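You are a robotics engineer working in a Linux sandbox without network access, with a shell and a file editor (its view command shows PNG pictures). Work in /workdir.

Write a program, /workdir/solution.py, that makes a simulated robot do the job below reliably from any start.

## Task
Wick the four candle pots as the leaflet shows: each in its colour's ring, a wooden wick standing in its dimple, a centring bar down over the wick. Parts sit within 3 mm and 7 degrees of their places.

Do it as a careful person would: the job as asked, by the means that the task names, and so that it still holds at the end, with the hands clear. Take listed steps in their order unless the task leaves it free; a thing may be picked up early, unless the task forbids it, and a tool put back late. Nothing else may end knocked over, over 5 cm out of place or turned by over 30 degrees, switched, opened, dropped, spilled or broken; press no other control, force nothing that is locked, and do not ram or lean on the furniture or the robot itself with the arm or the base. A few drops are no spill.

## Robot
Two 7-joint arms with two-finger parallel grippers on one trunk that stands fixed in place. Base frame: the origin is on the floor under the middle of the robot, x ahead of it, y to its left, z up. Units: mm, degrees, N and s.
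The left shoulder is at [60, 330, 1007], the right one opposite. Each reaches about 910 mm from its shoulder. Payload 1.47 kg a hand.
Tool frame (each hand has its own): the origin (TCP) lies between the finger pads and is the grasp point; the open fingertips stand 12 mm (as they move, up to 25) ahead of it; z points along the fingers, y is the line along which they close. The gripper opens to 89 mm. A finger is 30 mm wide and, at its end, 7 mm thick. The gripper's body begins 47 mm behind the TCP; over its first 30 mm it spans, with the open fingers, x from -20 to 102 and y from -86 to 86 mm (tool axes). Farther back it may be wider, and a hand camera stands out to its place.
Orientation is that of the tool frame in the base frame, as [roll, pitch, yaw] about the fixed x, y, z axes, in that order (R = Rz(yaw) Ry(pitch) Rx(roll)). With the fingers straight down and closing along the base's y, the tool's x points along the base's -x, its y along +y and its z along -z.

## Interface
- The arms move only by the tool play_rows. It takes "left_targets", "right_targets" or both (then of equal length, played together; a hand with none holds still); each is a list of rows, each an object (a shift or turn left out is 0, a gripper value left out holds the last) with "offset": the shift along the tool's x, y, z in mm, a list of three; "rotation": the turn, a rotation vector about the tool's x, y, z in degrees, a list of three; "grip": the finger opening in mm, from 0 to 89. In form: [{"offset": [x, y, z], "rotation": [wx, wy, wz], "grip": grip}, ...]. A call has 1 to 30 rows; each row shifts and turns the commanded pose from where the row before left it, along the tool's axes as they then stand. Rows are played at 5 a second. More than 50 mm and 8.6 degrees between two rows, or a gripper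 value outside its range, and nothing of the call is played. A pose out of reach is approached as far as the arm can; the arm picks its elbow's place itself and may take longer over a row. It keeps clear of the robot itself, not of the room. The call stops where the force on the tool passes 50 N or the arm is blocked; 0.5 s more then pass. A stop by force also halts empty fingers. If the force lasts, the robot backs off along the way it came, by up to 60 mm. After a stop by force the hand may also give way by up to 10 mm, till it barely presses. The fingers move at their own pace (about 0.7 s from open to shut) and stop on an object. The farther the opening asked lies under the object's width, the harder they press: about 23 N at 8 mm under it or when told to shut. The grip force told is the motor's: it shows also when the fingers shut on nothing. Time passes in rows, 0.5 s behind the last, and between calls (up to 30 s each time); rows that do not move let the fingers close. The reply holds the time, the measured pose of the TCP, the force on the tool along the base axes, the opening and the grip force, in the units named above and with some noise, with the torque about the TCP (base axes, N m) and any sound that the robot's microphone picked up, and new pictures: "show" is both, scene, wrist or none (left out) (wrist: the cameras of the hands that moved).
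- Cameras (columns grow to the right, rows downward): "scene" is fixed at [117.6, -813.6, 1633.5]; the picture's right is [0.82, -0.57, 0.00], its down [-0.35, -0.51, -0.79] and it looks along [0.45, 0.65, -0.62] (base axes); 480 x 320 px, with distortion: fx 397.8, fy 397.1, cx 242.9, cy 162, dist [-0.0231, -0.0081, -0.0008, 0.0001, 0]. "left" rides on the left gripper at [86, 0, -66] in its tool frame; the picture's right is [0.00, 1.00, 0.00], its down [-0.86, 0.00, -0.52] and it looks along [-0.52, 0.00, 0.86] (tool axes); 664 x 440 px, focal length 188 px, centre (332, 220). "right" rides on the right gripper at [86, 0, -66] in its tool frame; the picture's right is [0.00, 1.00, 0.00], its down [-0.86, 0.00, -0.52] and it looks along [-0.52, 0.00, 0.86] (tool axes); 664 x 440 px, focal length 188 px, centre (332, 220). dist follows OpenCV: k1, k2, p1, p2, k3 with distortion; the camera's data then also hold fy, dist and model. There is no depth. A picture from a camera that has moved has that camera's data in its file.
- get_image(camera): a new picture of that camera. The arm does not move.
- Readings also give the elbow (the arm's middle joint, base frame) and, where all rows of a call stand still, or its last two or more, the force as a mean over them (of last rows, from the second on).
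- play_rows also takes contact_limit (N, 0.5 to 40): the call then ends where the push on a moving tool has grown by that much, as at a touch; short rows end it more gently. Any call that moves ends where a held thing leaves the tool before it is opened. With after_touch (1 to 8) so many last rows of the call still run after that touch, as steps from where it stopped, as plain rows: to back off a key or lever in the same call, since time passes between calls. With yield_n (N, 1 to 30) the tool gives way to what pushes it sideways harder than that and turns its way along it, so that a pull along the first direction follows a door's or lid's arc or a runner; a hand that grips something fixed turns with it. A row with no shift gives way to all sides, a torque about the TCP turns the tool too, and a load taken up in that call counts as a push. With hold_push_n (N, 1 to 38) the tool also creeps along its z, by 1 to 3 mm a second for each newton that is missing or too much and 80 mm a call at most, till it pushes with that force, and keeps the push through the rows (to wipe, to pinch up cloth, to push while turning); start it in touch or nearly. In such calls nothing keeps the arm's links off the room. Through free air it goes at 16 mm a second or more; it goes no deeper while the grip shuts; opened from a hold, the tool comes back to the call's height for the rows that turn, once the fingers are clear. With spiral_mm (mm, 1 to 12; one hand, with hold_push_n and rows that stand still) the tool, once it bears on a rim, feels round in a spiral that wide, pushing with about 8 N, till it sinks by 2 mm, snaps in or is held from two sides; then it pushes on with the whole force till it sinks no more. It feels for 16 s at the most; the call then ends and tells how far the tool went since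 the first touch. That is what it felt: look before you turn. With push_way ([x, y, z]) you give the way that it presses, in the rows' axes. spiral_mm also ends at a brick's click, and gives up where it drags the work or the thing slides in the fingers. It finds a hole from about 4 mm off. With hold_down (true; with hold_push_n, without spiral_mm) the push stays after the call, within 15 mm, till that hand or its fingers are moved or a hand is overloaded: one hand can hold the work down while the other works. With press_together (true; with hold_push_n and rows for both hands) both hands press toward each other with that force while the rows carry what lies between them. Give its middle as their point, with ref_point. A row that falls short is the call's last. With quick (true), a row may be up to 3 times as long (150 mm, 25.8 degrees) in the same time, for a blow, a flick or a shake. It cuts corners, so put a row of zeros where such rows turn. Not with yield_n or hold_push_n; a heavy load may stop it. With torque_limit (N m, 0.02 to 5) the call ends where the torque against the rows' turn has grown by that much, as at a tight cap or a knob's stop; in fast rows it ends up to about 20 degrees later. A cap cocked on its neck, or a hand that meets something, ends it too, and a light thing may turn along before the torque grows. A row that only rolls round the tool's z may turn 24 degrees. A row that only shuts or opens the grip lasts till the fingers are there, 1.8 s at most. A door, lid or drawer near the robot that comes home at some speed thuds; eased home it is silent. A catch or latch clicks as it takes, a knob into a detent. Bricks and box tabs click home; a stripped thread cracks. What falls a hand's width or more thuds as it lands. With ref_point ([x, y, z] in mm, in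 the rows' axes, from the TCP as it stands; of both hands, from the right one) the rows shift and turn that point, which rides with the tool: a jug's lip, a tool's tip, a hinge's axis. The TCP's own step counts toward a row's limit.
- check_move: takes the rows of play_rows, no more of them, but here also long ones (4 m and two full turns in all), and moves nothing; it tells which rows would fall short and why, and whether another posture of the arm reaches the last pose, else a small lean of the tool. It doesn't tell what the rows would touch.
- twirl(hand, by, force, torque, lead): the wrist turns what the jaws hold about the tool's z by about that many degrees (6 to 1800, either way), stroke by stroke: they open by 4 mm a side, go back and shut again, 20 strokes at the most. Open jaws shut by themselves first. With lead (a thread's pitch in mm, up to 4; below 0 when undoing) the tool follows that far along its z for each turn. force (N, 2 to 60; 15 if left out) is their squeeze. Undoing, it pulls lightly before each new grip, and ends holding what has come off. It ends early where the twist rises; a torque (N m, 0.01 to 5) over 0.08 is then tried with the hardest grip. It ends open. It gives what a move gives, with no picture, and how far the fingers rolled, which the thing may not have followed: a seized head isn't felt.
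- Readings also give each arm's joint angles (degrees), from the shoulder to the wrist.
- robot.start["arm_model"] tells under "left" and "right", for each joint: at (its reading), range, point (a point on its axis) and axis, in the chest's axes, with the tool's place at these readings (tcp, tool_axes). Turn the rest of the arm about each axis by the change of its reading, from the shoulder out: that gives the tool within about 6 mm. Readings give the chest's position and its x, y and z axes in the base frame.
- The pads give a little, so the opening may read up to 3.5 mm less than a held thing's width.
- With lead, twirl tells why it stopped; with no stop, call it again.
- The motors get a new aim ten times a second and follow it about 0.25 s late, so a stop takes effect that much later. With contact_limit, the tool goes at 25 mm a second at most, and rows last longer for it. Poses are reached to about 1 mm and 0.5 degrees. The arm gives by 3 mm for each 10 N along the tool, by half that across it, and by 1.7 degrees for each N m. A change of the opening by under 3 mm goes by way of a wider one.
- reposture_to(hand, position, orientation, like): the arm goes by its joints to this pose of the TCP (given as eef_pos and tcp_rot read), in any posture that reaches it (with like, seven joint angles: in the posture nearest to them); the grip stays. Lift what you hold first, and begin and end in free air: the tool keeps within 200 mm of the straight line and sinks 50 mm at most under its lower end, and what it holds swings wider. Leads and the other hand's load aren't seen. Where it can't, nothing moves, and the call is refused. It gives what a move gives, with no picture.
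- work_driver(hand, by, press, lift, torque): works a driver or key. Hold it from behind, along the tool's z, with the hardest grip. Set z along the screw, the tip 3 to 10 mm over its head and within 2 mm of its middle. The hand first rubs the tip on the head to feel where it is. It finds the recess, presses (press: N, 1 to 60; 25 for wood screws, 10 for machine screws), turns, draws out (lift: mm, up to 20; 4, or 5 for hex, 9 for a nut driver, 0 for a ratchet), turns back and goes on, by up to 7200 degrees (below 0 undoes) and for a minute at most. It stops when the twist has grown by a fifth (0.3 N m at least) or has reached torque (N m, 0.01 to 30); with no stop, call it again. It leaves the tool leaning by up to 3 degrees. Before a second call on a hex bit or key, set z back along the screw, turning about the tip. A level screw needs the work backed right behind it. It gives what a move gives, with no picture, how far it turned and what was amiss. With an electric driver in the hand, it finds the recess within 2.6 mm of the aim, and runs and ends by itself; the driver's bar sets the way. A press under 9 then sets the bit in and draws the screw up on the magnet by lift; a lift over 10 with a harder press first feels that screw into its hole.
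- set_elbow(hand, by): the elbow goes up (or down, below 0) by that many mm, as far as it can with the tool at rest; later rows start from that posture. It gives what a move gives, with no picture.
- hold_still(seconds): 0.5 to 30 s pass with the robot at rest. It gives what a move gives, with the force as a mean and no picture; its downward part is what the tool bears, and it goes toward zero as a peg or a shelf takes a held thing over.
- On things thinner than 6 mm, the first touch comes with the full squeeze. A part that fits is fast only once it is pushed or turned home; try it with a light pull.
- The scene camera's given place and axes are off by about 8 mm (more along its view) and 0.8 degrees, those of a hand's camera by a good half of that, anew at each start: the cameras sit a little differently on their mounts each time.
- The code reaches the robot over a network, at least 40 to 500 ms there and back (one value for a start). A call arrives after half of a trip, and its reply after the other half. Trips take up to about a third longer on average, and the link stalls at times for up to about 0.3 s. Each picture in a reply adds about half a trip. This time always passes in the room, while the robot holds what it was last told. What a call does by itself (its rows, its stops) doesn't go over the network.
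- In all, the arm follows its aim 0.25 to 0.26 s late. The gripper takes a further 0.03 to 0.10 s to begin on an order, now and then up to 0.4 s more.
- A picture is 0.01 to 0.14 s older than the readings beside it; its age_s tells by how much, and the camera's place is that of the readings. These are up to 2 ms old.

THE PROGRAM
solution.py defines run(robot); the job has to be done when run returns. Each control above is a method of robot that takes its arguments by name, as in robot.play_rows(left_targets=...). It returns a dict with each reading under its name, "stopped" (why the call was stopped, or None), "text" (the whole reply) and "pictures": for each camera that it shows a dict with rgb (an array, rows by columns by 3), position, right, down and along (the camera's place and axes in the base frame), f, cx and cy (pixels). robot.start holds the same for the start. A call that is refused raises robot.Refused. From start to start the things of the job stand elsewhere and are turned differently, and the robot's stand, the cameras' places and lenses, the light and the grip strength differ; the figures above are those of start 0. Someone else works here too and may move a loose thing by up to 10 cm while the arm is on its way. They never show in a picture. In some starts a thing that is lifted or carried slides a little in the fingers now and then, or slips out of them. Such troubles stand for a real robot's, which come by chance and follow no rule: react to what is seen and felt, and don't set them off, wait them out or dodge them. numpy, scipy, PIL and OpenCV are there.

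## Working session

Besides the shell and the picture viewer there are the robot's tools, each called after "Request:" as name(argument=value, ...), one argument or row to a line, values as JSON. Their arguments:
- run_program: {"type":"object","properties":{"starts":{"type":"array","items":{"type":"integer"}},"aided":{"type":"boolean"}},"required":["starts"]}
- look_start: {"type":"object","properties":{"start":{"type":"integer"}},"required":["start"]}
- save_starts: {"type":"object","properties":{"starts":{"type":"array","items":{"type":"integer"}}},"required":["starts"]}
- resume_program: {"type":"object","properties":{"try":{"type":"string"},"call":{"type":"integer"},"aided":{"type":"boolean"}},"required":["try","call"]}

Start 0 reads:
time: 0.0
left_eef_pos: [341.6, 191.7, 1188.4]
left_tcp_rot: [-180.0, 0.0, -180.0]
left_wrist_force: [0.1, 0.4, -0.5]
left_ft_torque: [0.0, 0.0, 0.0]
left_gripper_width: 88.8
left_finger_force: 0.1
left_joint angles: [20.8, -26.5, 3.5, 105.2, 1.6, 101.2, -155.7]
left_elbow: [-20.4, 355.8, 1294.5]
right_eef_pos: [375.5, -110.7, 1223.9]
right_tcp_rot: [-179.9, 0.1, 180.0]
right_wrist_force: [0.2, 0.7, 0.1]
right_ft_torque: [0.0, -0.02, -0.01]
right_gripper_width: 88.5
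right_finger_force: 0.1
right_joint angles: [43.0, -10.4, -6.7, 84.9, -1.4, 105.5, -143.9]
right_elbow: [61.9, -333.7, 1305.0]
chest position: [0.0, 0.0, 1007.1]
chest axes: [[1.0, -0.0002, 0.0], [0.0002, 1.0, 0.0], [0.0, 0.0, 1.0]]
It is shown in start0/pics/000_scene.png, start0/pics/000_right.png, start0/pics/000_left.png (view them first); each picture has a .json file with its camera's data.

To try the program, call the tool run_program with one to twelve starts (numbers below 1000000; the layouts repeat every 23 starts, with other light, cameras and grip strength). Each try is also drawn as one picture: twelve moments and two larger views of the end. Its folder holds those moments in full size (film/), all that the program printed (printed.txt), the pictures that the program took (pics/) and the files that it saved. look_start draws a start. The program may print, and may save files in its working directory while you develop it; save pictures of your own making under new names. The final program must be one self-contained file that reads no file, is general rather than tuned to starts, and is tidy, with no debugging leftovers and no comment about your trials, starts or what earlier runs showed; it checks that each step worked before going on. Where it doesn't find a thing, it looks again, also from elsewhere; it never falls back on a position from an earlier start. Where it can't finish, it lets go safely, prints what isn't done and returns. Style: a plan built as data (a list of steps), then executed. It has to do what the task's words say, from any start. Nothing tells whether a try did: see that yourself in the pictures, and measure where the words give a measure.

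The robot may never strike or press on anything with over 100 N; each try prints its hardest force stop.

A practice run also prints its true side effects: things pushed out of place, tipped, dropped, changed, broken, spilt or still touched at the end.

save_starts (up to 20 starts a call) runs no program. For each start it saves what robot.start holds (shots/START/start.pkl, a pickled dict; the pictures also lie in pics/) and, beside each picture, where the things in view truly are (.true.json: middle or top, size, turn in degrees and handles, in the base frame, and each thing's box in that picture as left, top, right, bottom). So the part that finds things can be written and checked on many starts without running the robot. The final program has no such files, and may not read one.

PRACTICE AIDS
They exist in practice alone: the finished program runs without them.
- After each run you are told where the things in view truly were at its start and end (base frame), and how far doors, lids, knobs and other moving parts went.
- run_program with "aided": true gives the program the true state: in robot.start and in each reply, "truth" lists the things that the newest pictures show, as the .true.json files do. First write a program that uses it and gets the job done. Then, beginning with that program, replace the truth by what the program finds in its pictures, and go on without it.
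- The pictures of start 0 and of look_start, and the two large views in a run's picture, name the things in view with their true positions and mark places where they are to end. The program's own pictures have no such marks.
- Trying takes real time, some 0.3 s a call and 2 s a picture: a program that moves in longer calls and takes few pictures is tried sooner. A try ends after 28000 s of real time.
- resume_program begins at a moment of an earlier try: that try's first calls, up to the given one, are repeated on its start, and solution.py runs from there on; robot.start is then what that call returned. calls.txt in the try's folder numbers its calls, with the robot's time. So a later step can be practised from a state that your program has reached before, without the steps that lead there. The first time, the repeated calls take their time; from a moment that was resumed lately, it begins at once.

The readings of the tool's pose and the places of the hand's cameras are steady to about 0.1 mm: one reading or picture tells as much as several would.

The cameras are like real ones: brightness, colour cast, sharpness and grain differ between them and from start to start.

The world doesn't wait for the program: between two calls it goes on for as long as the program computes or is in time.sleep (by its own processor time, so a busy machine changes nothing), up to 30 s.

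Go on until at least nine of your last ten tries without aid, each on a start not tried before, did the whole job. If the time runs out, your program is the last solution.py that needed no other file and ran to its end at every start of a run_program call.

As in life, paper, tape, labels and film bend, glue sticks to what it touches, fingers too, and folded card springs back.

```bash
cd /workdir; ls -laR . | head -50; cat start0/pics/*.json; nproc; python3 -c "import cv2, scipy, numpy; print(cv2.__version__, scipy.__version__, numpy.__version__)"
```

```text
.:
total 16
drwxr-xr-x  4 agent agent 4096 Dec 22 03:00 .
drwxr-xr-x 22 root  root  4096 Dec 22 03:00 ..
drwxr-xr-x  2 agent agent 4096 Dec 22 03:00 pics
drwxr-xr-x  3 agent agent 4096 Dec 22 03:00 start0

./pics:
total 8
drwxr-xr-x 2 agent agent 4096 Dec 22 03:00 .
drwxr-xr-x 4 agent agent 4096 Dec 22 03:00 ..

./start0:
total 12
drwxr-xr-x 3 agent agent 4096 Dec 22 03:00 .
drwxr-xr-x 4 agent agent 4096 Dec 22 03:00 ..
drwxr-xr-x 2 agent agent 4096 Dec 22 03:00 pics

./start0/pics:
total 976
drwxr-xr-x 2 agent agent   4096 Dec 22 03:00 .
drwxr-xr-x 3 agent agent   4096 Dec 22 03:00 ..
-rw-r--r-- 1 agent agent    190 Jan  1  1970 000_left.json
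-rw-r--r-- 1 agent agent 358950 Jan  1  1970 000_left.png
-rw-r--r-- 1 agent agent    196 Jan  1  1970 000_right.json
-rw-r--r-- 1 agent agent 371303 Jan  1  1970 000_right.png
-rw-r--r-- 1 agent agent    277 Jan  1  1970 000_scene.json
-rw-r--r-- 1 agent agent 242154 Jan  1  1970 000_scene.png
{"position": [256.1, 191.1, 1254.9], "right": [-0.0013, 1.0, 0.0], "down": [0.8562, 0.0011, 0.5165], "along": [0.5165, 0.0007, -0.8562], "f": 188.0, "cx": 332.0, "cy": 220.0, "age_s": 0.129}{"position": [288.9, -110.2, 1290.5], "right": [-0.0015, 1.0, -0.0027], "down": [0.8556, 0.0027, 0.5176], "along": [0.5176, -0.0015, -0.8556], "f": 188.0, "cx": 332.0, "cy": 220.0, "age_s": 0.101}{"position": [117.6, -813.6, 1633.5], "right": [0.8233, -0.5677, 0.0], "down": [-0.3494, -0.5067, -0.7881], "along": [0.4474, 0.6488, -0.6155], "f": 397.8, "cx": 242.9, "cy": 162.0, "fy": 397.1, "dist": [-0.0231, -0.0081, -0.0008, 0.0001, 0], "model": "radial", "age_s": 0.122}2
4.12.0 1.16.1 2.3.5
```

View /workdir/start0/pics/000_scene.png

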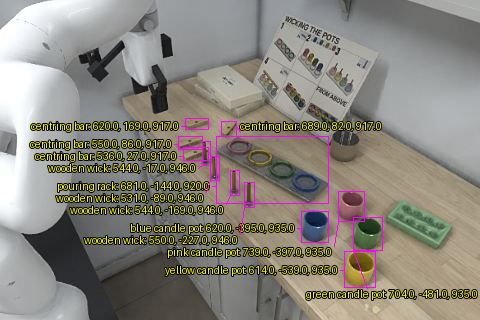

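View /workdir/start0/pics/000_right.png

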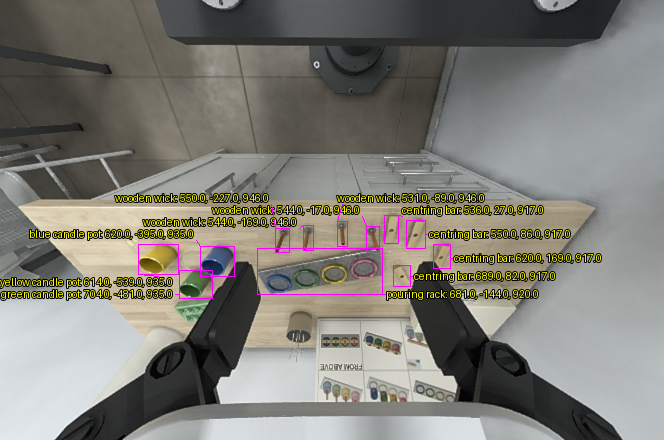

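View /workdir/start0/pics/000_left.png

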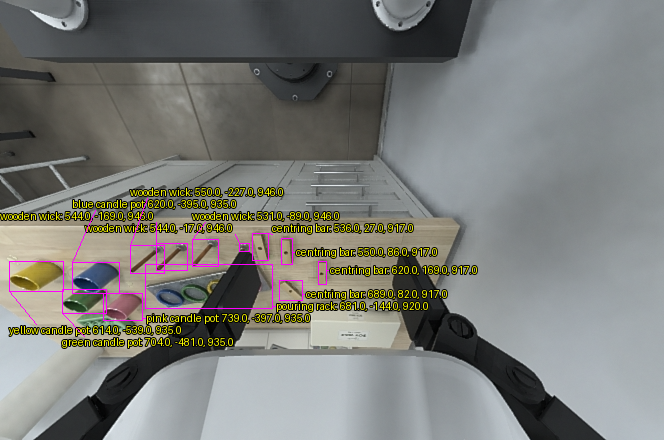

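Request:
save_starts(
  starts=[0,1,2,3,4,5,6,7,8,9,10,11],
)

```text
shots/0: start.pkl, pics/000_scene.true.json, pics/000_right.true.json, pics/000_left.true.json
shots/1: start.pkl, pics/000_scene.true.json, pics/000_right.true.json, pics/000_left.true.json
shots/2: start.pkl, pics/000_scene.true.json, pics/000_right.true.json, pics/000_left.true.json
shots/3: start.pkl, pics/000_scene.true.json, pics/000_right.true.json, pics/000_left.true.json
shots/4: start.pkl, pics/000_scene.true.json, pics/000_right.true.json, pics/000_left.true.json
shots/5: start.pkl, pics/000_scene.true.json, pics/000_right.true.json, pics/000_left.true.json
shots/6: start.pkl, pics/000_scene.true.json, pics/000_right.true.json, pics/000_left.true.json
shots/7: start.pkl, pics/000_scene.true.json, pics/000_right.true.json, pics/000_left.true.json
shots/8: start.pkl, pics/000_scene.true.json, pics/000_right.true.json, pics/000_left.true.json
shots/9: start.pkl, pics/000_scene.true.json, pics/000_right.true.json, pics/000_left.true.json
shots/10: start.pkl, pics/000_scene.true.json, pics/000_right.true.json, pics/000_left.true.json
shots/11: start.pkl, pics/000_scene.true.json, pics/000_right.true.json, pics/000_left.true.json
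```

```bash
cd /workdir; ls -R shots/0; cat shots/0/pics/000_scene.true.json; echo; python3 -c "
import pickle
d=pickle.load(open('shots/0/start.pkl','rb'))
for k,v in d.items():
    if k=='pictures':
        for c,p in v.items(): print(c,{a:(b if a!='rgb' else b.shape) for a,b in p.items()})
    else: print(k,':',v)
"
```

```text
shots/0:
pics
start.pkl

shots/0/pics:
000_left.json
000_left.png
000_left.true.json
000_right.json
000_right.png
000_right.true.json
000_scene.json
000_scene.png
000_scene.true.json
{"time_s": 0.0, "things": [{"name": "pouring rack", "centre": [681.0, -144.0, 920.0], "size": [330.0, 94.0, 21.0], "yaw": -76.0, "tilt": 0, "foot_top_z": [910.0, 931.0], "box": [216, 136, 328, 203]}, {"name": "pink candle pot", "centre": [739.0, -397.0, 935.0], "size": [56.0, 56.0, 50.0], "yaw": -99.0, "tilt": 0, "foot_top_z": [910.0, 960.0], "box": [338, 191, 364, 221]}, {"name": "wooden wick", "centre": [544.0, -17.0, 946.0], "size": [24.0, 24.0, 72.0], "yaw": -84.0, "tilt": 0, "foot_top_z": [910.0, 982.0], "box": [202, 141, 210, 165]}, {"name": "centring bar", "centre": [536.0, 27.0, 917.0], "size": [74.0, 20.0, 14.0], "yaw": 1.0, "tilt": 0, "foot_top_z": [910.0, 924.0], "box": [183, 147, 208, 160]}, {"name": "yellow candle pot", "centre": [614.0, -539.0, 935.0], "size": [56.0, 56.0, 50.0], "yaw": -66.0, "tilt": 0, "foot_top_z": [910.0, 960.0], "box": [344, 251, 375, 287]}, {"name": "wooden wick", "centre": [531.0, -89.0, 946.0], "size": [24.0, 24.0, 72.0], "yaw": -90.0, "tilt": 0, "foot_top_z": [910.0, 982.0], "box": [210, 156, 219, 180]}, {"name": "centring bar", "centre": [620.0, 169.0, 917.0], "size": [74.0, 20.0, 14.0], "yaw": -3.0, "tilt": 0, "foot_top_z": [910.0, 924.0], "box": [185, 118, 208, 129]}, {"name": "green candle pot", "centre": [704.0, -481.0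, 935.0], "size": [56.0, 56.0, 50.0], "yaw": -95.0, "tilt": 0, "foot_top_z": [910.0, 960.0], "box": [353, 217, 382, 250]}, {"name": "wooden wick", "centre": [544.0, -169.0, 946.0], "size": [24.0, 24.0, 72.0], "yaw": -122.0, "tilt": 0, "foot_top_z": [910.0, 982.0], "box": [230, 170, 239, 195]}, {"name": "centring bar", "centre": [550.0, 86.0, 917.0], "size": [74.0, 20.0, 14.0], "yaw": -3.0, "tilt": 0, "foot_top_z": [910.0, 924.0], "box": [178, 136, 202, 149]}, {"name": "blue candle pot", "centre": [620.0, -395.0, 935.0], "size": [56.0, 56.0, 50.0], "yaw": -118.0, "tilt": 0, "foot_top_z": [910.0, 960.0], "box": [301, 211, 328, 242]}, {"name": "wooden wick", "centre": [550.0, -227.0, 946.0], "size": [24.0, 24.0, 72.0], "yaw": -75.0, "tilt": 0, "foot_top_z": [910.0, 982.0], "box": [244, 182, 254, 207]}, {"name": "centring bar", "centre": [689.0, 82.0, 917.0], "size": [74.0, 20.0, 14.0], "yaw": 32.0, "tilt": 0, "foot_top_z": [910.0, 924.0], "box": [221, 121, 236, 136]}]}
stopped : None
text : time: 0.0
left_eef_pos: [341.6, 191.7, 1188.4]
left_tcp_rot: [-180.0, 0.0, -180.0]
left_wrist_force: [0.1, 0.4, -0.5]
left_ft_torque: [0.0, 0.0, 0.0]
left_gripper_width: 88.8
left_finger_force: 0.1
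left_joint angles: [20.8, -26.5, 3.5, 105.2, 1.6, 101.2, -155.7]
left_elbow: [-20.4, 355.8, 1294.5]
right_eef_pos: [375.5, -110.7, 1223.9]
right_tcp_rot: [-179.9, 0.1, 180.0]
right_wrist_force: [0.2, 0.7, 0.1]
right_ft_torque: [0.0, -0.02, -0.01]
right_gripper_width: 88.5
right_finger_force: 0.1
right_joint angles: [43.0, -10.4, -6.7, 84.9, -1.4, 105.5, -143.9]
right_elbow: [61.9, -333.7, 1305.0]
chest position: [0.0, 0.0, 1007.1]
chest axes: [[1.0, -0.0002, 0.0], [0.0002, 1.0, 0.0], [0.0, 0.0, 1.0]]
time : 0.0
left_eef_pos : [341.6, 191.7, 1188.4]
left_tcp_rot : [-180.0, 0.0, -180.0]
left_wrist_force : [0.1, 0.4, -0.5]
left_ft_torque : [0.0, 0.0, 0.0]
left_gripper_width : 88.8
left_finger_force : 0.1
left_joint angles : [20.8, -26.5, 3.5, 105.2, 1.6, 101.2, -155.7]
left_elbow : [-20.4, 355.8, 1294.5]
right_eef_pos : [375.5, -110.7, 1223.9]
right_tcp_rot : [-179.9, 0.1, 180.0]
right_wrist_force : [0.2, 0.7, 0.1]
right_ft_torque : [0.0, -0.02, -0.01]
right_gripper_width : 88.5
right_finger_force : 0.1
right_joint angles : [43.0, -10.4, -6.7, 84.9, -1.4, 105.5, -143.9]
right_elbow : [61.9, -333.7, 1305.0]
chest position : [0.0, 0.0, 1007.1]
chest axes : [[1.0, -0.0002, 0.0], [0.0002, 1.0, 0.0], [0.0, 0.0, 1.0]]
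scene {'position': array([ 117.6, -813.6, 1633.5]), 'right': array([ 0.8233, -0.5677,  0.    ]), 'down': array([-0.3494, -0.5067, -0.7881]), 'along': array([ 0.4474,  0.6488, -0.6155]), 'f': 397.8, 'cx': 242.9, 'cy': 162.0, 'fy': 397.1, 'dist': array([-0.0231, -0.0081, -0.0008,  0.0001,  0.    ]), 'model': 'radial', 'age_s': 0.122, 'rgb': (320, 480, 3)}
right {'position': array([ 288.9, -110.2, 1290.5]), 'right': array([-0.0015,  1.    , -0.0027]), 'down': array([0.8556, 0.0027, 0.5176]), 'along': array([ 0.5176, -0.0015, -0.8556]), 'f': 188.0, 'cx': 332.0, 'cy': 220.0, 'age_s': 0.101, 'rgb': (440, 664, 3)}
left {'position': array([ 256.1,  191.1, 1254.9]), 'right': array([-0.0013,  1.    ,  0.    ]), 'down': array([0.8562, 0.0011, 0.5165]), 'along': array([ 5.165e-01,  7.000e-04, -8.562e-01]), 'f': 188.0, 'cx': 332.0, 'cy': 220.0, 'age_s': 0.129, 'rgb': (440, 664, 3)}
arm_model : {'left': {'at': [20.81, -26.5, 3.51, 105.23, 1.59, 101.22, -155.75], 'range': [[-175.0, 175.0], [-116.0, 118.0], [-175.0, 175.0], [-3.0, 181.0], [-175.0, 175.0], [-95.0, 178.0], [-175.0, 175.0]], 'point': [[60.0, 330.0, 0.0], [60.0, 330.0, 0.0], [-62.2, 376.4, 262.2], [-19.5, 356.8, 285.6], [272.2, 223.0, 428.2], [272.2, 223.0, 428.2], [341.5, 191.7, 331.2]], 'axis': [[0.0, 0.0, -1.0], [0.3553, 0.9347, 0.0], [0.417, -0.1585, -0.895], [0.4058, 0.9135, 0.0273], [-0.8943, 0.4031, -0.1946], [0.4109, 0.9117, 0.0], [0.0, 0.0, 1.0]], 'slides': [False, False, False, False, False, False, False], 'tcp': [341.4, 191.7, 181.4], 'tool_axes': [[-1.0, 0.0002, 0.0], [0.0002, 1.0, 0.0], [0.0, 0.0, -1.0]]}, 'right': {'at': [43.0, -10.45, -6.66, 84.91, -1.42, 105.5, -143.94], 'range': [[-175.0, 175.0], [-116.0, 118.0], [-175.0, 175.0], [-3.0, 181.0], [-175.0, 175.0], [-95.0, 178.0], [-175.0, 175.0]], 'point': [[60.0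, -330.0, 0.0], [60.0, -330.0, 0.0], [21.1, -366.2, 288.1], [62.8, -335.7, 297.6], [313.8, -154.7, 463.6], [313.8, -154.7, 463.6], [375.3, -110.2, 366.6]], 'axis': [[0.0, 0.0, 1.0], [-0.682, 0.7313, 0.0], [-0.1326, -0.1237, 0.9834], [-0.594, 0.8042, 0.021], [0.7786, 0.5681, 0.2667], [-0.5888, 0.8083, -0.0028], [0.0012, -0.0026, -1.0]], 'slides': [False, False, False, False, False, False, False], 'tcp': [375.5, -110.6, 216.8], 'tool_axes': [[-1.0, -0.0002, -0.0012], [-0.0002, 1.0, -0.0026], [0.0012, -0.0026, -1.0]]}}
```

Request:
save_starts(
  starts=[12,13,14,15,16,17,18,19,20,21,22],
)

```text
shots/12: start.pkl, pics/000_scene.true.json, pics/000_right.true.json, pics/000_left.true.json
shots/13: start.pkl, pics/000_scene.true.json, pics/000_right.true.json, pics/000_left.true.json
shots/14: start.pkl, pics/000_scene.true.json, pics/000_right.true.json, pics/000_left.true.json
shots/15: start.pkl, pics/000_scene.true.json, pics/000_right.true.json, pics/000_left.true.json
shots/16: start.pkl, pics/000_scene.true.json, pics/000_right.true.json, pics/000_left.true.json
shots/17: start.pkl, pics/000_scene.true.json, pics/000_right.true.json, pics/000_left.true.json
shots/18: start.pkl, pics/000_scene.true.json, pics/000_right.true.json, pics/000_left.true.json
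shots/19: start.pkl, pics/000_scene.true.json, pics/000_right.true.json, pics/000_left.true.json
shots/20: start.pkl, pics/000_scene.true.json, pics/000_right.true.json, pics/000_left.true.json
shots/21: start.pkl, pics/000_scene.true.json, pics/000_right.true.json, pics/000_left.true.json
shots/22: start.pkl, pics/000_scene.true.json, pics/000_right.true.json, pics/000_left.true.json
```

```bash
cd /workdir; cat > show.py <<'E'
import pickle, json, numpy as np, cv2, sys
ims=[]
for s in range(12):
    d=pickle.load(open(f'shots/{s}/start.pkl','rb'))
    im=d['scene']['rgb'][:,:,::-1].copy()
    cv2.putText(im,str(s),(5,20),0,0.7,(0,0,255),2)
    ims.append(im)
cv2.imwrite('m.png',np.vstack([np.hstack(ims[i*3:i*3+3]) for i in range(4)]))
E
python3 show.py
```

```text
Traceback (most recent call last):
  File "/workdir/show.py", line 5, in <module>
    im=d['scene']['rgb'][:,:,::-1].copy()
       ~^^^^^^^^^
KeyError: 'scene'
```

View /workdir/m.png

```text
The path /workdir/m.png does not exist. Please provide a valid path.
```

```bash
cd /workdir; sed -i "s/d\['scene'\]/d['pictures']['scene']/" show.py; python3 show.py; cat > tr.py <<'E'
import json, glob
for s in range(23):
    T={}
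    allt=[]
    for c in ('scene','right','left'):
        for t in json.load(open(f'shots/{s}/pics/000_{c}.true.json'))['things']:
            T[(t['name'],tuple(t['centre']))]=t
    print('---',s, json.load(open(f'shots/{s}/pics/000_scene.json'))['position'])
    for k in sorted(T):
        t=T[k]; print('  ',t['name'],t['centre'],t['size'],t['yaw'], {a:b for a,b in t.items() if a not in ('name','centre','size','yaw','box','tilt','foot_top_z')})
E
python3 tr.py | head -150
```

```text
--- 0 [117.6, -813.6, 1633.5]
   blue candle pot [620.0, -395.0, 935.0] [56.0, 56.0, 50.0] -118.0 {}
   centring bar [536.0, 27.0, 917.0] [74.0, 20.0, 14.0] 1.0 {}
   centring bar [550.0, 86.0, 917.0] [74.0, 20.0, 14.0] -3.0 {}
   centring bar [620.0, 169.0, 917.0] [74.0, 20.0, 14.0] -3.0 {}
   centring bar [689.0, 82.0, 917.0] [74.0, 20.0, 14.0] 32.0 {}
   green candle pot [704.0, -481.0, 935.0] [56.0, 56.0, 50.0] -95.0 {}
   pink candle pot [739.0, -397.0, 935.0] [56.0, 56.0, 50.0] -99.0 {}
   pouring rack [681.0, -144.0, 920.0] [330.0, 94.0, 21.0] -76.0 {}
   wooden wick [531.0, -89.0, 946.0] [24.0, 24.0, 72.0] -90.0 {}
   wooden wick [544.0, -169.0, 946.0] [24.0, 24.0, 72.0] -122.0 {}
   wooden wick [544.0, -17.0, 946.0] [24.0, 24.0, 72.0] -84.0 {}
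   wooden wick [550.0, -227.0, 946.0] [24.0, 24.0, 72.0] -75.0 {}
   yellow candle pot [614.0, -539.0, 935.0] [56.0, 56.0, 50.0] -66.0 {}
--- 1 [327.4, -942.9, 1586.1]
   blue candle pot [575.0, -399.0, 935.0] [56.0, 56.0, 50.0] -123.0 {}
   centring bar [540.0, 48.0, 917.0] [74.0, 20.0, 14.0] -14.0 {}
   centring bar [547.0, 129.0, 917.0] [74.0, 20.0, 14.0] -1.0 {}
   centring bar [553.0, 180.0, 917.0] [74.0, 20.0, 14.0] 23.0 {}
   centring bar [708.0, 90.0, 917.0] [74.0, 20.0, 14.0] -5.0 {}
   green candle pot [735.0, -535.0, 935.0] [56.0, 56.0, 50.0] -80.0 {}
   pink candle pot [717.0, -405.0, 935.0] [56.0, 56.0, 50.0] -86.0 {}
   pouring rack [693.0, -153.0, 920.0] [330.0, 94.0, 21.0] -101.0 {}
   wooden wick [565.0, -16.0, 946.0] [24.0, 24.0, 72.0] -113.0 {}
   wooden wick [569.0, -256.0, 946.0] [24.0, 24.0, 72.0] -102.0 {}
   wooden wick [576.0, -146.0, 946.0] [24.0, 24.0, 72.0] -73.0 {}
   wooden wick [583.0, -92.0, 946.0] [24.0, 24.0, 72.0] -89.0 {}
   yellow candle pot [590.0, -508.0, 935.0] [56.0, 56.0, 50.0] -109.0 {}
--- 2 [265.4, 279.3, 1850.7]
   blue candle pot [586.0, -405.0, 935.0] [56.0, 56.0, 50.0] -99.0 {}
   centring bar [540.0, 173.0, 917.0] [74.0, 20.0, 14.0] -12.0 {}
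   centring bar [577.0, 54.0, 917.0] [74.0, 20.0, 14.0] 34.0 {}
   centring bar [667.0, 172.0, 917.0] [74.0, 20.0, 14.0] -9.0 {}
   centring bar [677.0, 73.0, 917.0] [74.0, 20.0, 14.0] -17.0 {}
   green candle pot [684.0, -536.0, 935.0] [56.0, 56.0, 50.0] -90.0 {}
   pink candle pot [718.0, -388.0, 935.0] [56.0, 56.0, 50.0] -88.0 {}
   pouring rack [672.0, -162.0, 920.0] [330.0, 94.0, 21.0] -87.0 {}
   wooden wick [512.0, -152.0, 946.0] [24.0, 24.0, 72.0] -87.0 {}
   wooden wick [525.0, -89.0, 946.0] [24.0, 24.0, 72.0] -75.0 {}
   wooden wick [530.0, -218.0, 946.0] [24.0, 24.0, 72.0] -85.0 {}
   wooden wick [573.0, -105.0, 946.0] [24.0, 24.0, 72.0] -110.0 {}
   yellow candle pot [575.0, -503.0, 935.0] [56.0, 56.0, 50.0] -89.0 {}
--- 3 [306.6, -944.9, 1541.2]
   blue candle pot [539.0, -282.0, 935.0] [56.0, 56.0, 50.0] -95.0 {}
   centring bar [547.0, 48.0, 917.0] [74.0, 20.0, 14.0] 15.0 {}
   centring bar [596.0, 130.0, 917.0] [74.0, 20.0, 14.0] 22.0 {}
   centring bar [635.0, 196.0, 917.0] [74.0, 20.0, 14.0] -7.0 {}
   centring bar [727.0, 78.0, 917.0] [74.0, 20.0, 14.0] 0.0 {}
   green candle pot [654.0, -502.0, 935.0] [56.0, 56.0, 50.0] -76.0 {}
   pink candle pot [721.0, -412.0, 935.0] [56.0, 56.0, 50.0] -80.0 {}
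   pouring rack [698.0, -140.0, 920.0] [330.0, 94.0, 21.0] -85.0 {}
   wooden wick [535.0, -13.0, 946.0] [24.0, 24.0, 72.0] -111.0 {}
   wooden wick [542.0, -109.0, 946.0] [24.0, 24.0, 72.0] -78.0 {}
   wooden wick [591.0, -185.0, 946.0] [24.0, 24.0, 72.0] -62.0 {}
   wooden wick [602.0, -75.0, 946.0] [24.0, 24.0, 72.0] -74.0 {}
   yellow candle pot [539.0, -514.0, 935.0] [56.0, 56.0, 50.0] -74.0 {}
--- 4 [351.2, -712.8, 1822.2]
   blue candle pot [562.0, -415.0, 935.0] [56.0, 56.0, 50.0] -91.0 {}
   centring bar [571.0, 70.0, 917.0] [74.0, 20.0, 14.0] 9.0 {}
   centring bar [600.0, 192.0, 917.0] [74.0, 20.0, 14.0] -8.0 {}
   centring bar [670.0, 82.0, 917.0] [74.0, 20.0, 14.0] -18.0 {}
   centring bar [769.0, 62.0, 917.0] [74.0, 20.0, 14.0] -32.0 {}
   green candle pot [706.0, -490.0, 935.0] [56.0, 56.0, 50.0] -69.0 {}
   pink candle pot [776.0, -397.0, 935.0] [56.0, 56.0, 50.0] -115.0 {}
   pouring rack [663.0, -158.0, 920.0] [330.0, 94.0, 21.0] -85.0 {}
   wooden wick [521.0, -79.0, 946.0] [24.0, 24.0, 72.0] -124.0 {}
   wooden wick [561.0, -150.0, 946.0] [24.0, 24.0, 72.0] -86.0 {}
   wooden wick [562.0, -239.0, 946.0] [24.0, 24.0, 72.0] -109.0 {}
   wooden wick [569.0, -56.0, 946.0] [24.0, 24.0, 72.0] -104.0 {}
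   yellow candle pot [615.0, -517.0, 935.0] [56.0, 56.0, 50.0] -115.0 {}
--- 5 [134.5, -937.3, 2004.0]
   blue candle pot [538.0, -409.0, 935.0] [56.0, 56.0, 50.0] -73.0 {}
   centring bar [542.0, 150.0, 917.0] [74.0, 20.0, 14.0] -6.0 {}
   centring bar [554.0, 49.0, 917.0] [74.0, 20.0, 14.0] -21.0 {}
   centring bar [654.0, 141.0, 917.0] [74.0, 20.0, 14.0] 16.0 {}
   centring bar [678.0, 67.0, 917.0] [74.0, 20.0, 14.0] -10.0 {}
   green candle pot [734.0, -486.0, 935.0] [56.0, 56.0, 50.0] -60.0 {}
   pink candle pot [765.0, -381.0, 935.0] [56.0, 56.0, 50.0] -96.0 {}
   pouring rack [710.0, -152.0, 920.0] [330.0, 94.0, 21.0] -78.0 {}
   wooden wick [525.0, -150.0, 946.0] [24.0, 24.0, 72.0] -58.0 {}
   wooden wick [530.0, -31.0, 946.0] [24.0, 24.0, 72.0] -117.0 {}
   wooden wick [595.0, -131.0, 946.0] [24.0, 24.0, 72.0] -72.0 {}
   wooden wick [596.0, -45.0, 946.0] [24.0, 24.0, 72.0] -114.0 {}
   yellow candle pot [626.0, -476.0, 935.0] [56.0, 56.0, 50.0] -81.0 {}
--- 6 [234.7, -1013.0, 2004.5]
   blue candle pot [559.0, -402.0, 935.0] [56.0, 56.0, 50.0] -81.0 {}
   centring bar [551.0, 57.0, 917.0] [74.0, 20.0, 14.0] -14.0 {}
   centring bar [588.0, 170.0, 917.0] [74.0, 20.0, 14.0] -3.0 {}
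   centring bar [664.0, 77.0, 917.0] [74.0, 20.0, 14.0] 26.0 {}
   centring bar [666.0, 131.0, 917.0] [74.0, 20.0, 14.0] 0.0 {}
   green candle pot [687.0, -512.0, 935.0] [56.0, 56.0, 50.0] -75.0 {}
   pink candle pot [762.0, -389.0, 935.0] [56.0, 56.0, 50.0] -68.0 {}
   pouring rack [697.0, -151.0, 920.0] [330.0, 94.0, 21.0] -76.0 {}
   wooden wick [520.0, -23.0, 946.0] [24.0, 24.0, 72.0] -95.0 {}
   wooden wick [525.0, -119.0, 946.0] [24.0, 24.0, 72.0] -87.0 {}
   wooden wick [536.0, -257.0, 946.0] [24.0, 24.0, 72.0] -108.0 {}
   wooden wick [561.0, -72.0, 946.0] [24.0, 24.0, 72.0] -118.0 {}
   yellow candle pot [560.0, -513.0, 935.0] [56.0, 56.0, 50.0] -68.0 {}
--- 7 [209.8, -1042.1, 1966.6]
   blue candle pot [628.0, -407.0, 935.0] [56.0, 56.0, 50.0] -81.0 {}
   centring bar [555.0, 50.0, 917.0] [74.0, 20.0, 14.0] 6.0 {}
   centring bar [578.0, 116.0, 917.0] [74.0, 20.0, 14.0] 20.0 {}
   centring bar [635.0, 195.0, 917.0] [74.0, 20.0, 14.0] 24.0 {}
   centring bar [670.0, 58.0, 917.0] [74.0, 20.0, 14.0] 10.0 {}
   green candle pot [698.0, -521.0, 935.0] [56.0, 56.0, 50.0] -82.0 {}
   pink candle pot [753.0, -404.0, 935.0] [56.0, 56.0, 50.0] -81.0 {}
   pouring rack [721.0, -154.0, 920.0] [330.0, 94.0, 21.0] -63.0 {}
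   wooden wick [525.0, -211.0, 946.0] [24.0, 24.0, 72.0] -100.0 {}
   wooden wick [542.0, -255.0, 946.0] [24.0, 24.0, 72.0] -86.0 {}
   wooden wick [565.0, -28.0, 946.0] [24.0, 24.0, 72.0] -80.0 {}
   wooden wick [569.0, -80.0, 946.0] [24.0, 24.0, 72.0] -78.0 {}
   yellow candle pot [618.0, -499.0, 935.0] [56.0, 56.0, 50.0] -79.0 {}
--- 8 [326.6, 312.9, 1848.2]
   blue candle pot [682.0, -407.0, 935.0] [56.0, 56.0, 50.0] -74.0 {}
   centring bar [545.0, 25.0, 917.0] [74.0, 20.0, 14.0] -1.0 {}
   centring bar [556.0, 158.0, 917.0] [74.0, 20.0, 14.0] 9.0 {}
   centring bar [667.0, 182.0, 917.0] [74.0, 20.0, 14.0] 0.0 {}
   centring bar [668.0, 89.0, 917.0] [74.0, 20.0, 14.0] 7.0 {}
   green candle pot [688.0, -521.0, 935.0] [56.0, 56.0, 50.0] -66.0 {}
   pink candle pot [755.0, -307.0, 935.0] [56.0, 56.0, 50.0] -71.0 {}
   pouring rack [649.0, -132.0, 920.0] [330.0, 94.0, 21.0] -90.0 {}
   wooden wick [534.0, -80.0, 946.0] [24.0, 24.0, 72.0] -125.0 {}
   wooden wick [536.0, -154.0, 946.0] [24.0, 24.0, 72.0] -83.0 {}
   wooden wick [539.0, -218.0, 946.0] [24.0, 24.0, 72.0] -69.0 {}
   wooden wick [545.0, -19.0, 946.0] [24.0, 24.0, 72.0] -88.0 {}
   yellow candle pot [580.0, -503.0, 935.0] [56.0, 56.0, 50.0] -98.0 {}
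--- 9 [286.2, -942.2, 1552.2]
   blue candle pot [585.0, -424.0, 935.0] [56.0, 56.0, 50.0] -116.0 {}
   centring bar [564.0, 76.0, 917.0] [74.0, 20.0, 14.0] -22.0 {}
   centring bar [568.0, 153.0, 917.0] [74.0, 20.0, 14.0] 26.0 {}
   centring bar [694.0, 80.0, 917.0] [74.0, 20.0, 14.0] -2.0 {}
   centring bar [708.0, 41.0, 917.0] [74.0, 20.0, 14.0] 1.0 {}
   green candle pot [709.0, -531.0, 935.0] [56.0, 56.0, 50.0] -97.0 {}
   pink candle pot [694.0, -398.0, 935.0] [56.0, 56.0, 50.0] -109.0 {}
   pouring rack [682.0, -174.0, 920.0] [330.0, 94.0, 21.0] -86.0 {}
   wooden wick [517.0, -98.0, 946.0] [24.0, 24.0, 72.0] -82.0 {}
   wooden wick [536.0, -142.0, 946.0] [24.0, 24.0, 72.0] -99.0 {}
   wooden wick [558.0, -230.0, 946.0] [24.0, 24.0, 72.0] -96.0 {}
   wooden wick [575.0, 18.0, 946.0] [24.0, 24.0, 72.0] -62.0 {}
   yellow candle pot [616.0, -532.0, 935.0] [56.0, 56.0, 50.0] -72.0 {}
--- 10 [32.0, -1022.9, 1866.6]
   blue candle pot [547.0, -321.0, 935.0] [56.0, 56.0, 50.0] -119.0 {}
   centring bar [560.0, 70.0, 917.0] [74.0, 20.0, 14.0] 8.0 {}
   centring bar [606.0, 120.0, 917.0] [74.0, 20.0, 14.0] -15.0 {}
   centring bar [607.0, 195.0, 917.0] [74.0, 20.0, 14.0] -21.0 {}
   centring bar [716.0, 82.0, 917.0] [74.0, 20.0, 14.0] -10.0 {}
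   green candle pot [734.0, -531.0, 935.0] [56.0, 56.0, 50.0] -103.0 {}
   pink candle pot [706.0, -398.0, 935.0] [56.0, 56.0, 50.0] -71.0 {}
   pouring rack [697.0, -167.0, 920.0] [330.0, 94.0, 21.0] -106.0 {}
   wooden wick [551.0, -112.0, 946.0] [24.0, 24.0, 72.0] -80.0 {}
```

View /workdir/m.png

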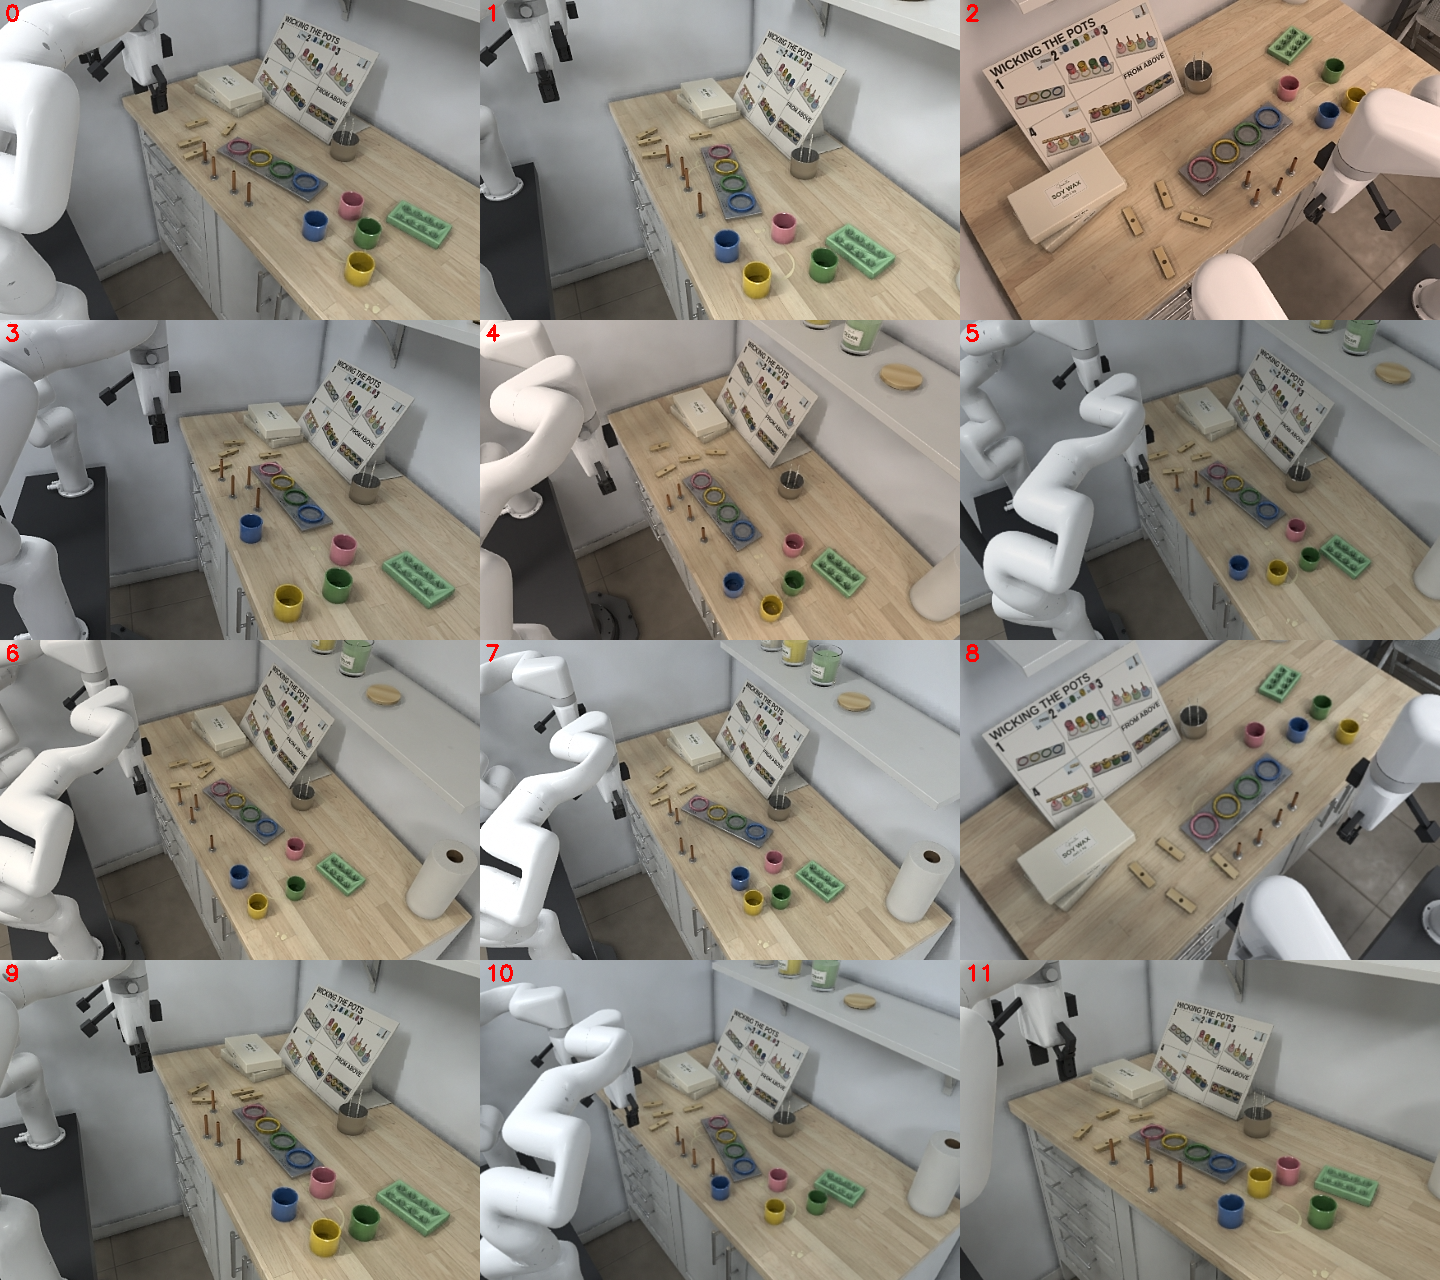

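Request:
look_start(
  start=8,
)

```text
time: 0.0
left_eef_pos: [352.9, 170.1, 1152.7]
left_tcp_rot: [-180.0, 0.0, 180.0]
left_wrist_force: [0.0, 0.4, 0.8]
left_ft_torque: [0.0, 0.0, 0.01]
left_gripper_width: 88.7
left_finger_force: 0.0
left_joint angles: [31.8, -25.3, -2.3, 110.5, -1.0, 94.7, -150.3]
left_elbow: [-5.3, 372.7, 1294.8]
right_eef_pos: [370.2, -127.9, 1203.2]
right_tcp_rot: [-180.0, 0.0, -180.0]
right_wrist_force: [0.0, 0.4, -0.3]
right_ft_torque: [0.04, 0.02, -0.01]
right_gripper_width: 88.6
right_finger_force: 0.1
right_joint angles: [57.3, -16.1, -18.6, 93.1, -5.2, 102.2, -141.7]
right_elbow: [54.6, -369.2, 1300.6]
chest position: [-0.1, -0.0, 1006.9]
chest axes: [[1.0, -0.0002, 0.0], [0.0002, 1.0, 0.0], [0.0, 0.0, 1.0]]
pictures: runs/003_start8/pics/000_scene.png, runs/003_start8/pics/000_right.png, runs/003_start8/pics/000_left.png
```

```bash
cd /workdir; cat > tr2.py <<'E'
import json, glob, pickle, numpy as np
from collections import defaultdict
A=defaultdict(list)
for s in range(23):
    T={}
    for c in ('scene','right','left'):
        for t in json.load(open(f'shots/{s}/pics/000_{c}.true.json'))['things']:
            T[(t['name'],tuple(t['centre']))]=t
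    d=pickle.load(open(f'shots/{s}/start.pkl','rb'))
    print(s,len(T),d['left_eef_pos'],d['right_eef_pos'],d['right_tcp_rot'],d['chest position'],d['chest axes'][0],d['right_joint angles'])
    for k,t in T.items(): A[t['name']].append(t['centre']+[t['yaw']])
for k,v in A.items():
    v=np.array(v); print(k,len(v),v.min(0),v.max(0))
E
python3 tr2.py
```

```text
0 13 [341.6, 191.7, 1188.4] [375.5, -110.7, 1223.9] [-179.9, 0.1, 180.0] [0.0, 0.0, 1007.1] [1.0, -0.0002, 0.0] [43.0, -10.4, -6.7, 84.9, -1.4, 105.5, -143.9]
1 13 [357.9, 158.7, 1238.2] [303.4, -102.6, 1251.9] [-180.0, 0.0, -180.0] [0.1, -0.1, 1006.8] [1.0, -0.0002, 0.0] [39.2, -16.8, 2.7, 85.6, 0.8, 111.2, -137.9]
2 13 [339.8, 195.3, 1147.9] [377.4, -104.0, 1158.6] [180.0, 0.0, -180.0] [0.0, -0.1, 1006.9] [1.0, 0.0, 0.0] [46.2, -14.7, -8.7, 100.4, -2.3, 94.1, -142.4]
3 13 [354.0, 167.2, 1183.7] [352.3, -171.0, 1179.1] [-180.0, 0.0, -180.0] [-0.1, -0.1, 1006.8] [1.0, -0.0002, 0.0] [64.7, -27.0, -24.2, 104.5, -10.9, 100.3, -139.1]
4 13 [342.4, 190.1, 1171.9] [366.0, -140.0, 1234.2] [-180.0, 0.0, -180.0] [-0.1, -0.2, 1007.0] [1.0, 0.0, 0.0] [62.7, -15.5, -23.2, 86.3, -6.3, 107.9, -141.6]
5 13 [361.7, 149.8, 1241.7] [373.0, -119.3, 1172.9] [-180.0, 0.0, -180.0] [0.2, -0.1, 1006.9] [1.0, 0.0, 0.0] [55.3, -16.8, -16.7, 99.3, -4.8, 96.9, -141.3]
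6 13 [367.0, 136.9, 1219.4] [371.1, -124.8, 1181.3] [-180.0, 0.0, -180.0] [-0.1, -0.0, 1007.0] [1.0, -0.0002, 0.0] [56.2, -17.2, -17.6, 98.0, -5.2, 98.4, -141.4]
7 13 [341.3, 192.1, 1170.9] [357.2, -160.1, 1168.8] [180.0, 0.0, -180.0] [-0.1, -0.0, 1007.0] [1.0, -0.0002, 0.0] [63.1, -25.5, -23.2, 105.5, -9.8, 98.0, -139.4]
8 13 [352.9, 170.1, 1152.7] [370.2, -127.9, 1203.2] [-180.0, 0.0, -180.0] [-0.1, -0.0, 1006.9] [1.0, -0.0002, 0.0] [57.3, -16.1, -18.6, 93.1, -5.2, 102.2, -141.7]
9 13 [372.1, 122.4, 1159.6] [373.8, -116.7, 1181.9] [-180.0, 0.0, 180.0] [-0.1, -0.1, 1006.9] [1.0, 0.0, 0.0] [54.5, -15.7, -16.0, 96.7, -4.3, 98.3, -141.5]
10 13 [341.2, 192.1, 1149.6] [366.3, -138.8, 1186.0] [-179.9, 0.1, -180.0] [-0.1, 0.0, 1007.2] [1.0, 0.0, 0.0] [61.3, -19.9, -21.6, 98.8, -7.4, 99.7, -140.4]
11 13 [354.6, 166.3, 1190.2] [367.0, -136.6, 1252.6] [180.0, 0.0, 180.0] [0.1, -0.0, 1006.9] [1.0, -0.0002, 0.0] [54.3, -11.9, -17.3, 80.3, -3.8, 111.0, -144.1]
12 13 [363.5, 145.8, 1218.2] [351.6, -172.3, 1164.9] [-180.0, 0.0, 180.0] [-0.1, -0.1, 1007.0] [1.0, -0.0002, 0.0] [65.7, -28.6, -25.0, 107.8, -11.8, 98.4, -138.3]
13 13 [371.1, 125.6, 1188.3] [366.8, -137.0, 1216.4] [-180.0, 0.0, 180.0] [0.1, 0.2, 1006.9] [1.0, 0.0, 0.0] [62.7, -16.9, -22.8, 90.8, -6.7, 104.8, -140.9]
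14 13 [343.6, 187.9, 1211.3] [351.1, -173.5, 1197.8] [180.0, 0.0, 180.0] [-0.2, -0.1, 1006.9] [1.0, -0.0002, 0.0] [66.2, -26.2, -25.0, 100.3, -11.1, 103.5, -139.1]
15 13 [358.4, 158.0, 1168.5] [346.6, -182.2, 1171.6] [-180.0, 0.0, 180.0] [0.1, -0.0, 1007.1] [1.0, -0.0002, 0.0] [67.1, -30.4, -25.7, 107.5, -12.9, 100.2, -137.8]
16 13 [351.6, 172.4, 1231.6] [364.7, -142.9, 1216.9] [-180.0, 0.0, -180.0] [0.1, -0.1, 1006.9] [1.0, -0.0002, 0.0] [65.2, -18.3, -24.6, 91.5, -7.8, 105.1, -140.3]
17 13 [366.4, 138.5, 1196.9] [369.9, -127.6, 1240.3] [180.0, 0.0, 180.0] [-0.1, -0.2, 1006.9] [1.0, -0.0002, 0.0] [48.3, -11.6, -12.1, 82.7, -2.5, 108.6, -144.3]
18 13 [359.2, 156.0, 1220.4] [365.9, -588.4, 1149.2] [-180.0, 0.0, 180.0] [-0.0, 0.1, 1007.1] [1.0, -0.0002, 0.0] [-38.7, -12.9, -1.2, 100.5, -0.3, 92.4, 140.1]
19 13 [360.0, 154.4, 1161.1] [301.5, -108.9, 1257.7] [-180.0, 0.0, 180.0] [0.1, -0.1, 1007.0] [1.0, -0.0002, 0.0] [40.6, -17.0, 1.4, 84.7, 0.4, 112.4, -137.9]
20 13 [366.1, 139.4, 1161.3] [372.7, -120.2, 1207.8] [-180.0, 0.0, 180.0] [0.1, 0.0, 1007.0] [1.0, -0.0002, 0.0] [52.8, -13.9, -14.9, 90.7, -3.7, 102.7, -142.5]
21 13 [339.6, 194.9, 1230.5] [356.8, -161.7, 1150.9] [180.0, 0.0, -180.0] [-0.1, 0.3, 1007.0] [1.0, -0.0002, 0.0] [63.9, -27.1, -24.0, 109.6, -10.8, 95.4, -138.7]
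22 13 [372.6, 121.0, 1176.5] [363.2, -146.7, 1208.1] [180.0, 0.0, 180.0] [0.0, 0.0, 1007.0] [1.0, -0.0002, 0.0] [65.5, -19.9, -24.7, 94.3, -8.4, 103.8, -139.9]
pouring rack 23 [ 649. -179.  920. -111.] [ 721. -128.  920.  -63.]
pink candle pot 23 [ 684. -412.  935. -121.] [ 798. -307.  935.  -68.]
wooden wick 92 [ 512. -274.  946. -125.] [605.  25. 946. -57.]
centring bar 92 [536. -36. 917. -33.] [801. 197. 917.  34.]
yellow candle pot 23 [ 528. -539.  935. -128.] [ 692. -374.  935.  -66.]
green candle pot 23 [ 576. -537.  935. -109.] [ 735. -371.  935.  -54.]
blue candle pot 23 [ 533. -424.  935. -123.] [ 682. -282.  935.  -61.]
```

```bash
cd /workdir; python3 -c "
import cv2
a=cv2.imread('runs/003_start8/pics/000_scene.png');cv2.imwrite('m.png',cv2.resize(a,None,fx=3,fy=3,interpolation=cv2.INTER_CUBIC))
import pickle
d=pickle.load(open('shots/8/start.pkl','rb'))
a=d['pictures']['scene']['rgb'][:,:,::-1][0:200,0:260];cv2.imwrite('m2.png',cv2.resize(a,None,fx=5,fy=5,interpolation=cv2.INTER_CUBIC))
"
```

```text
(no output)
```

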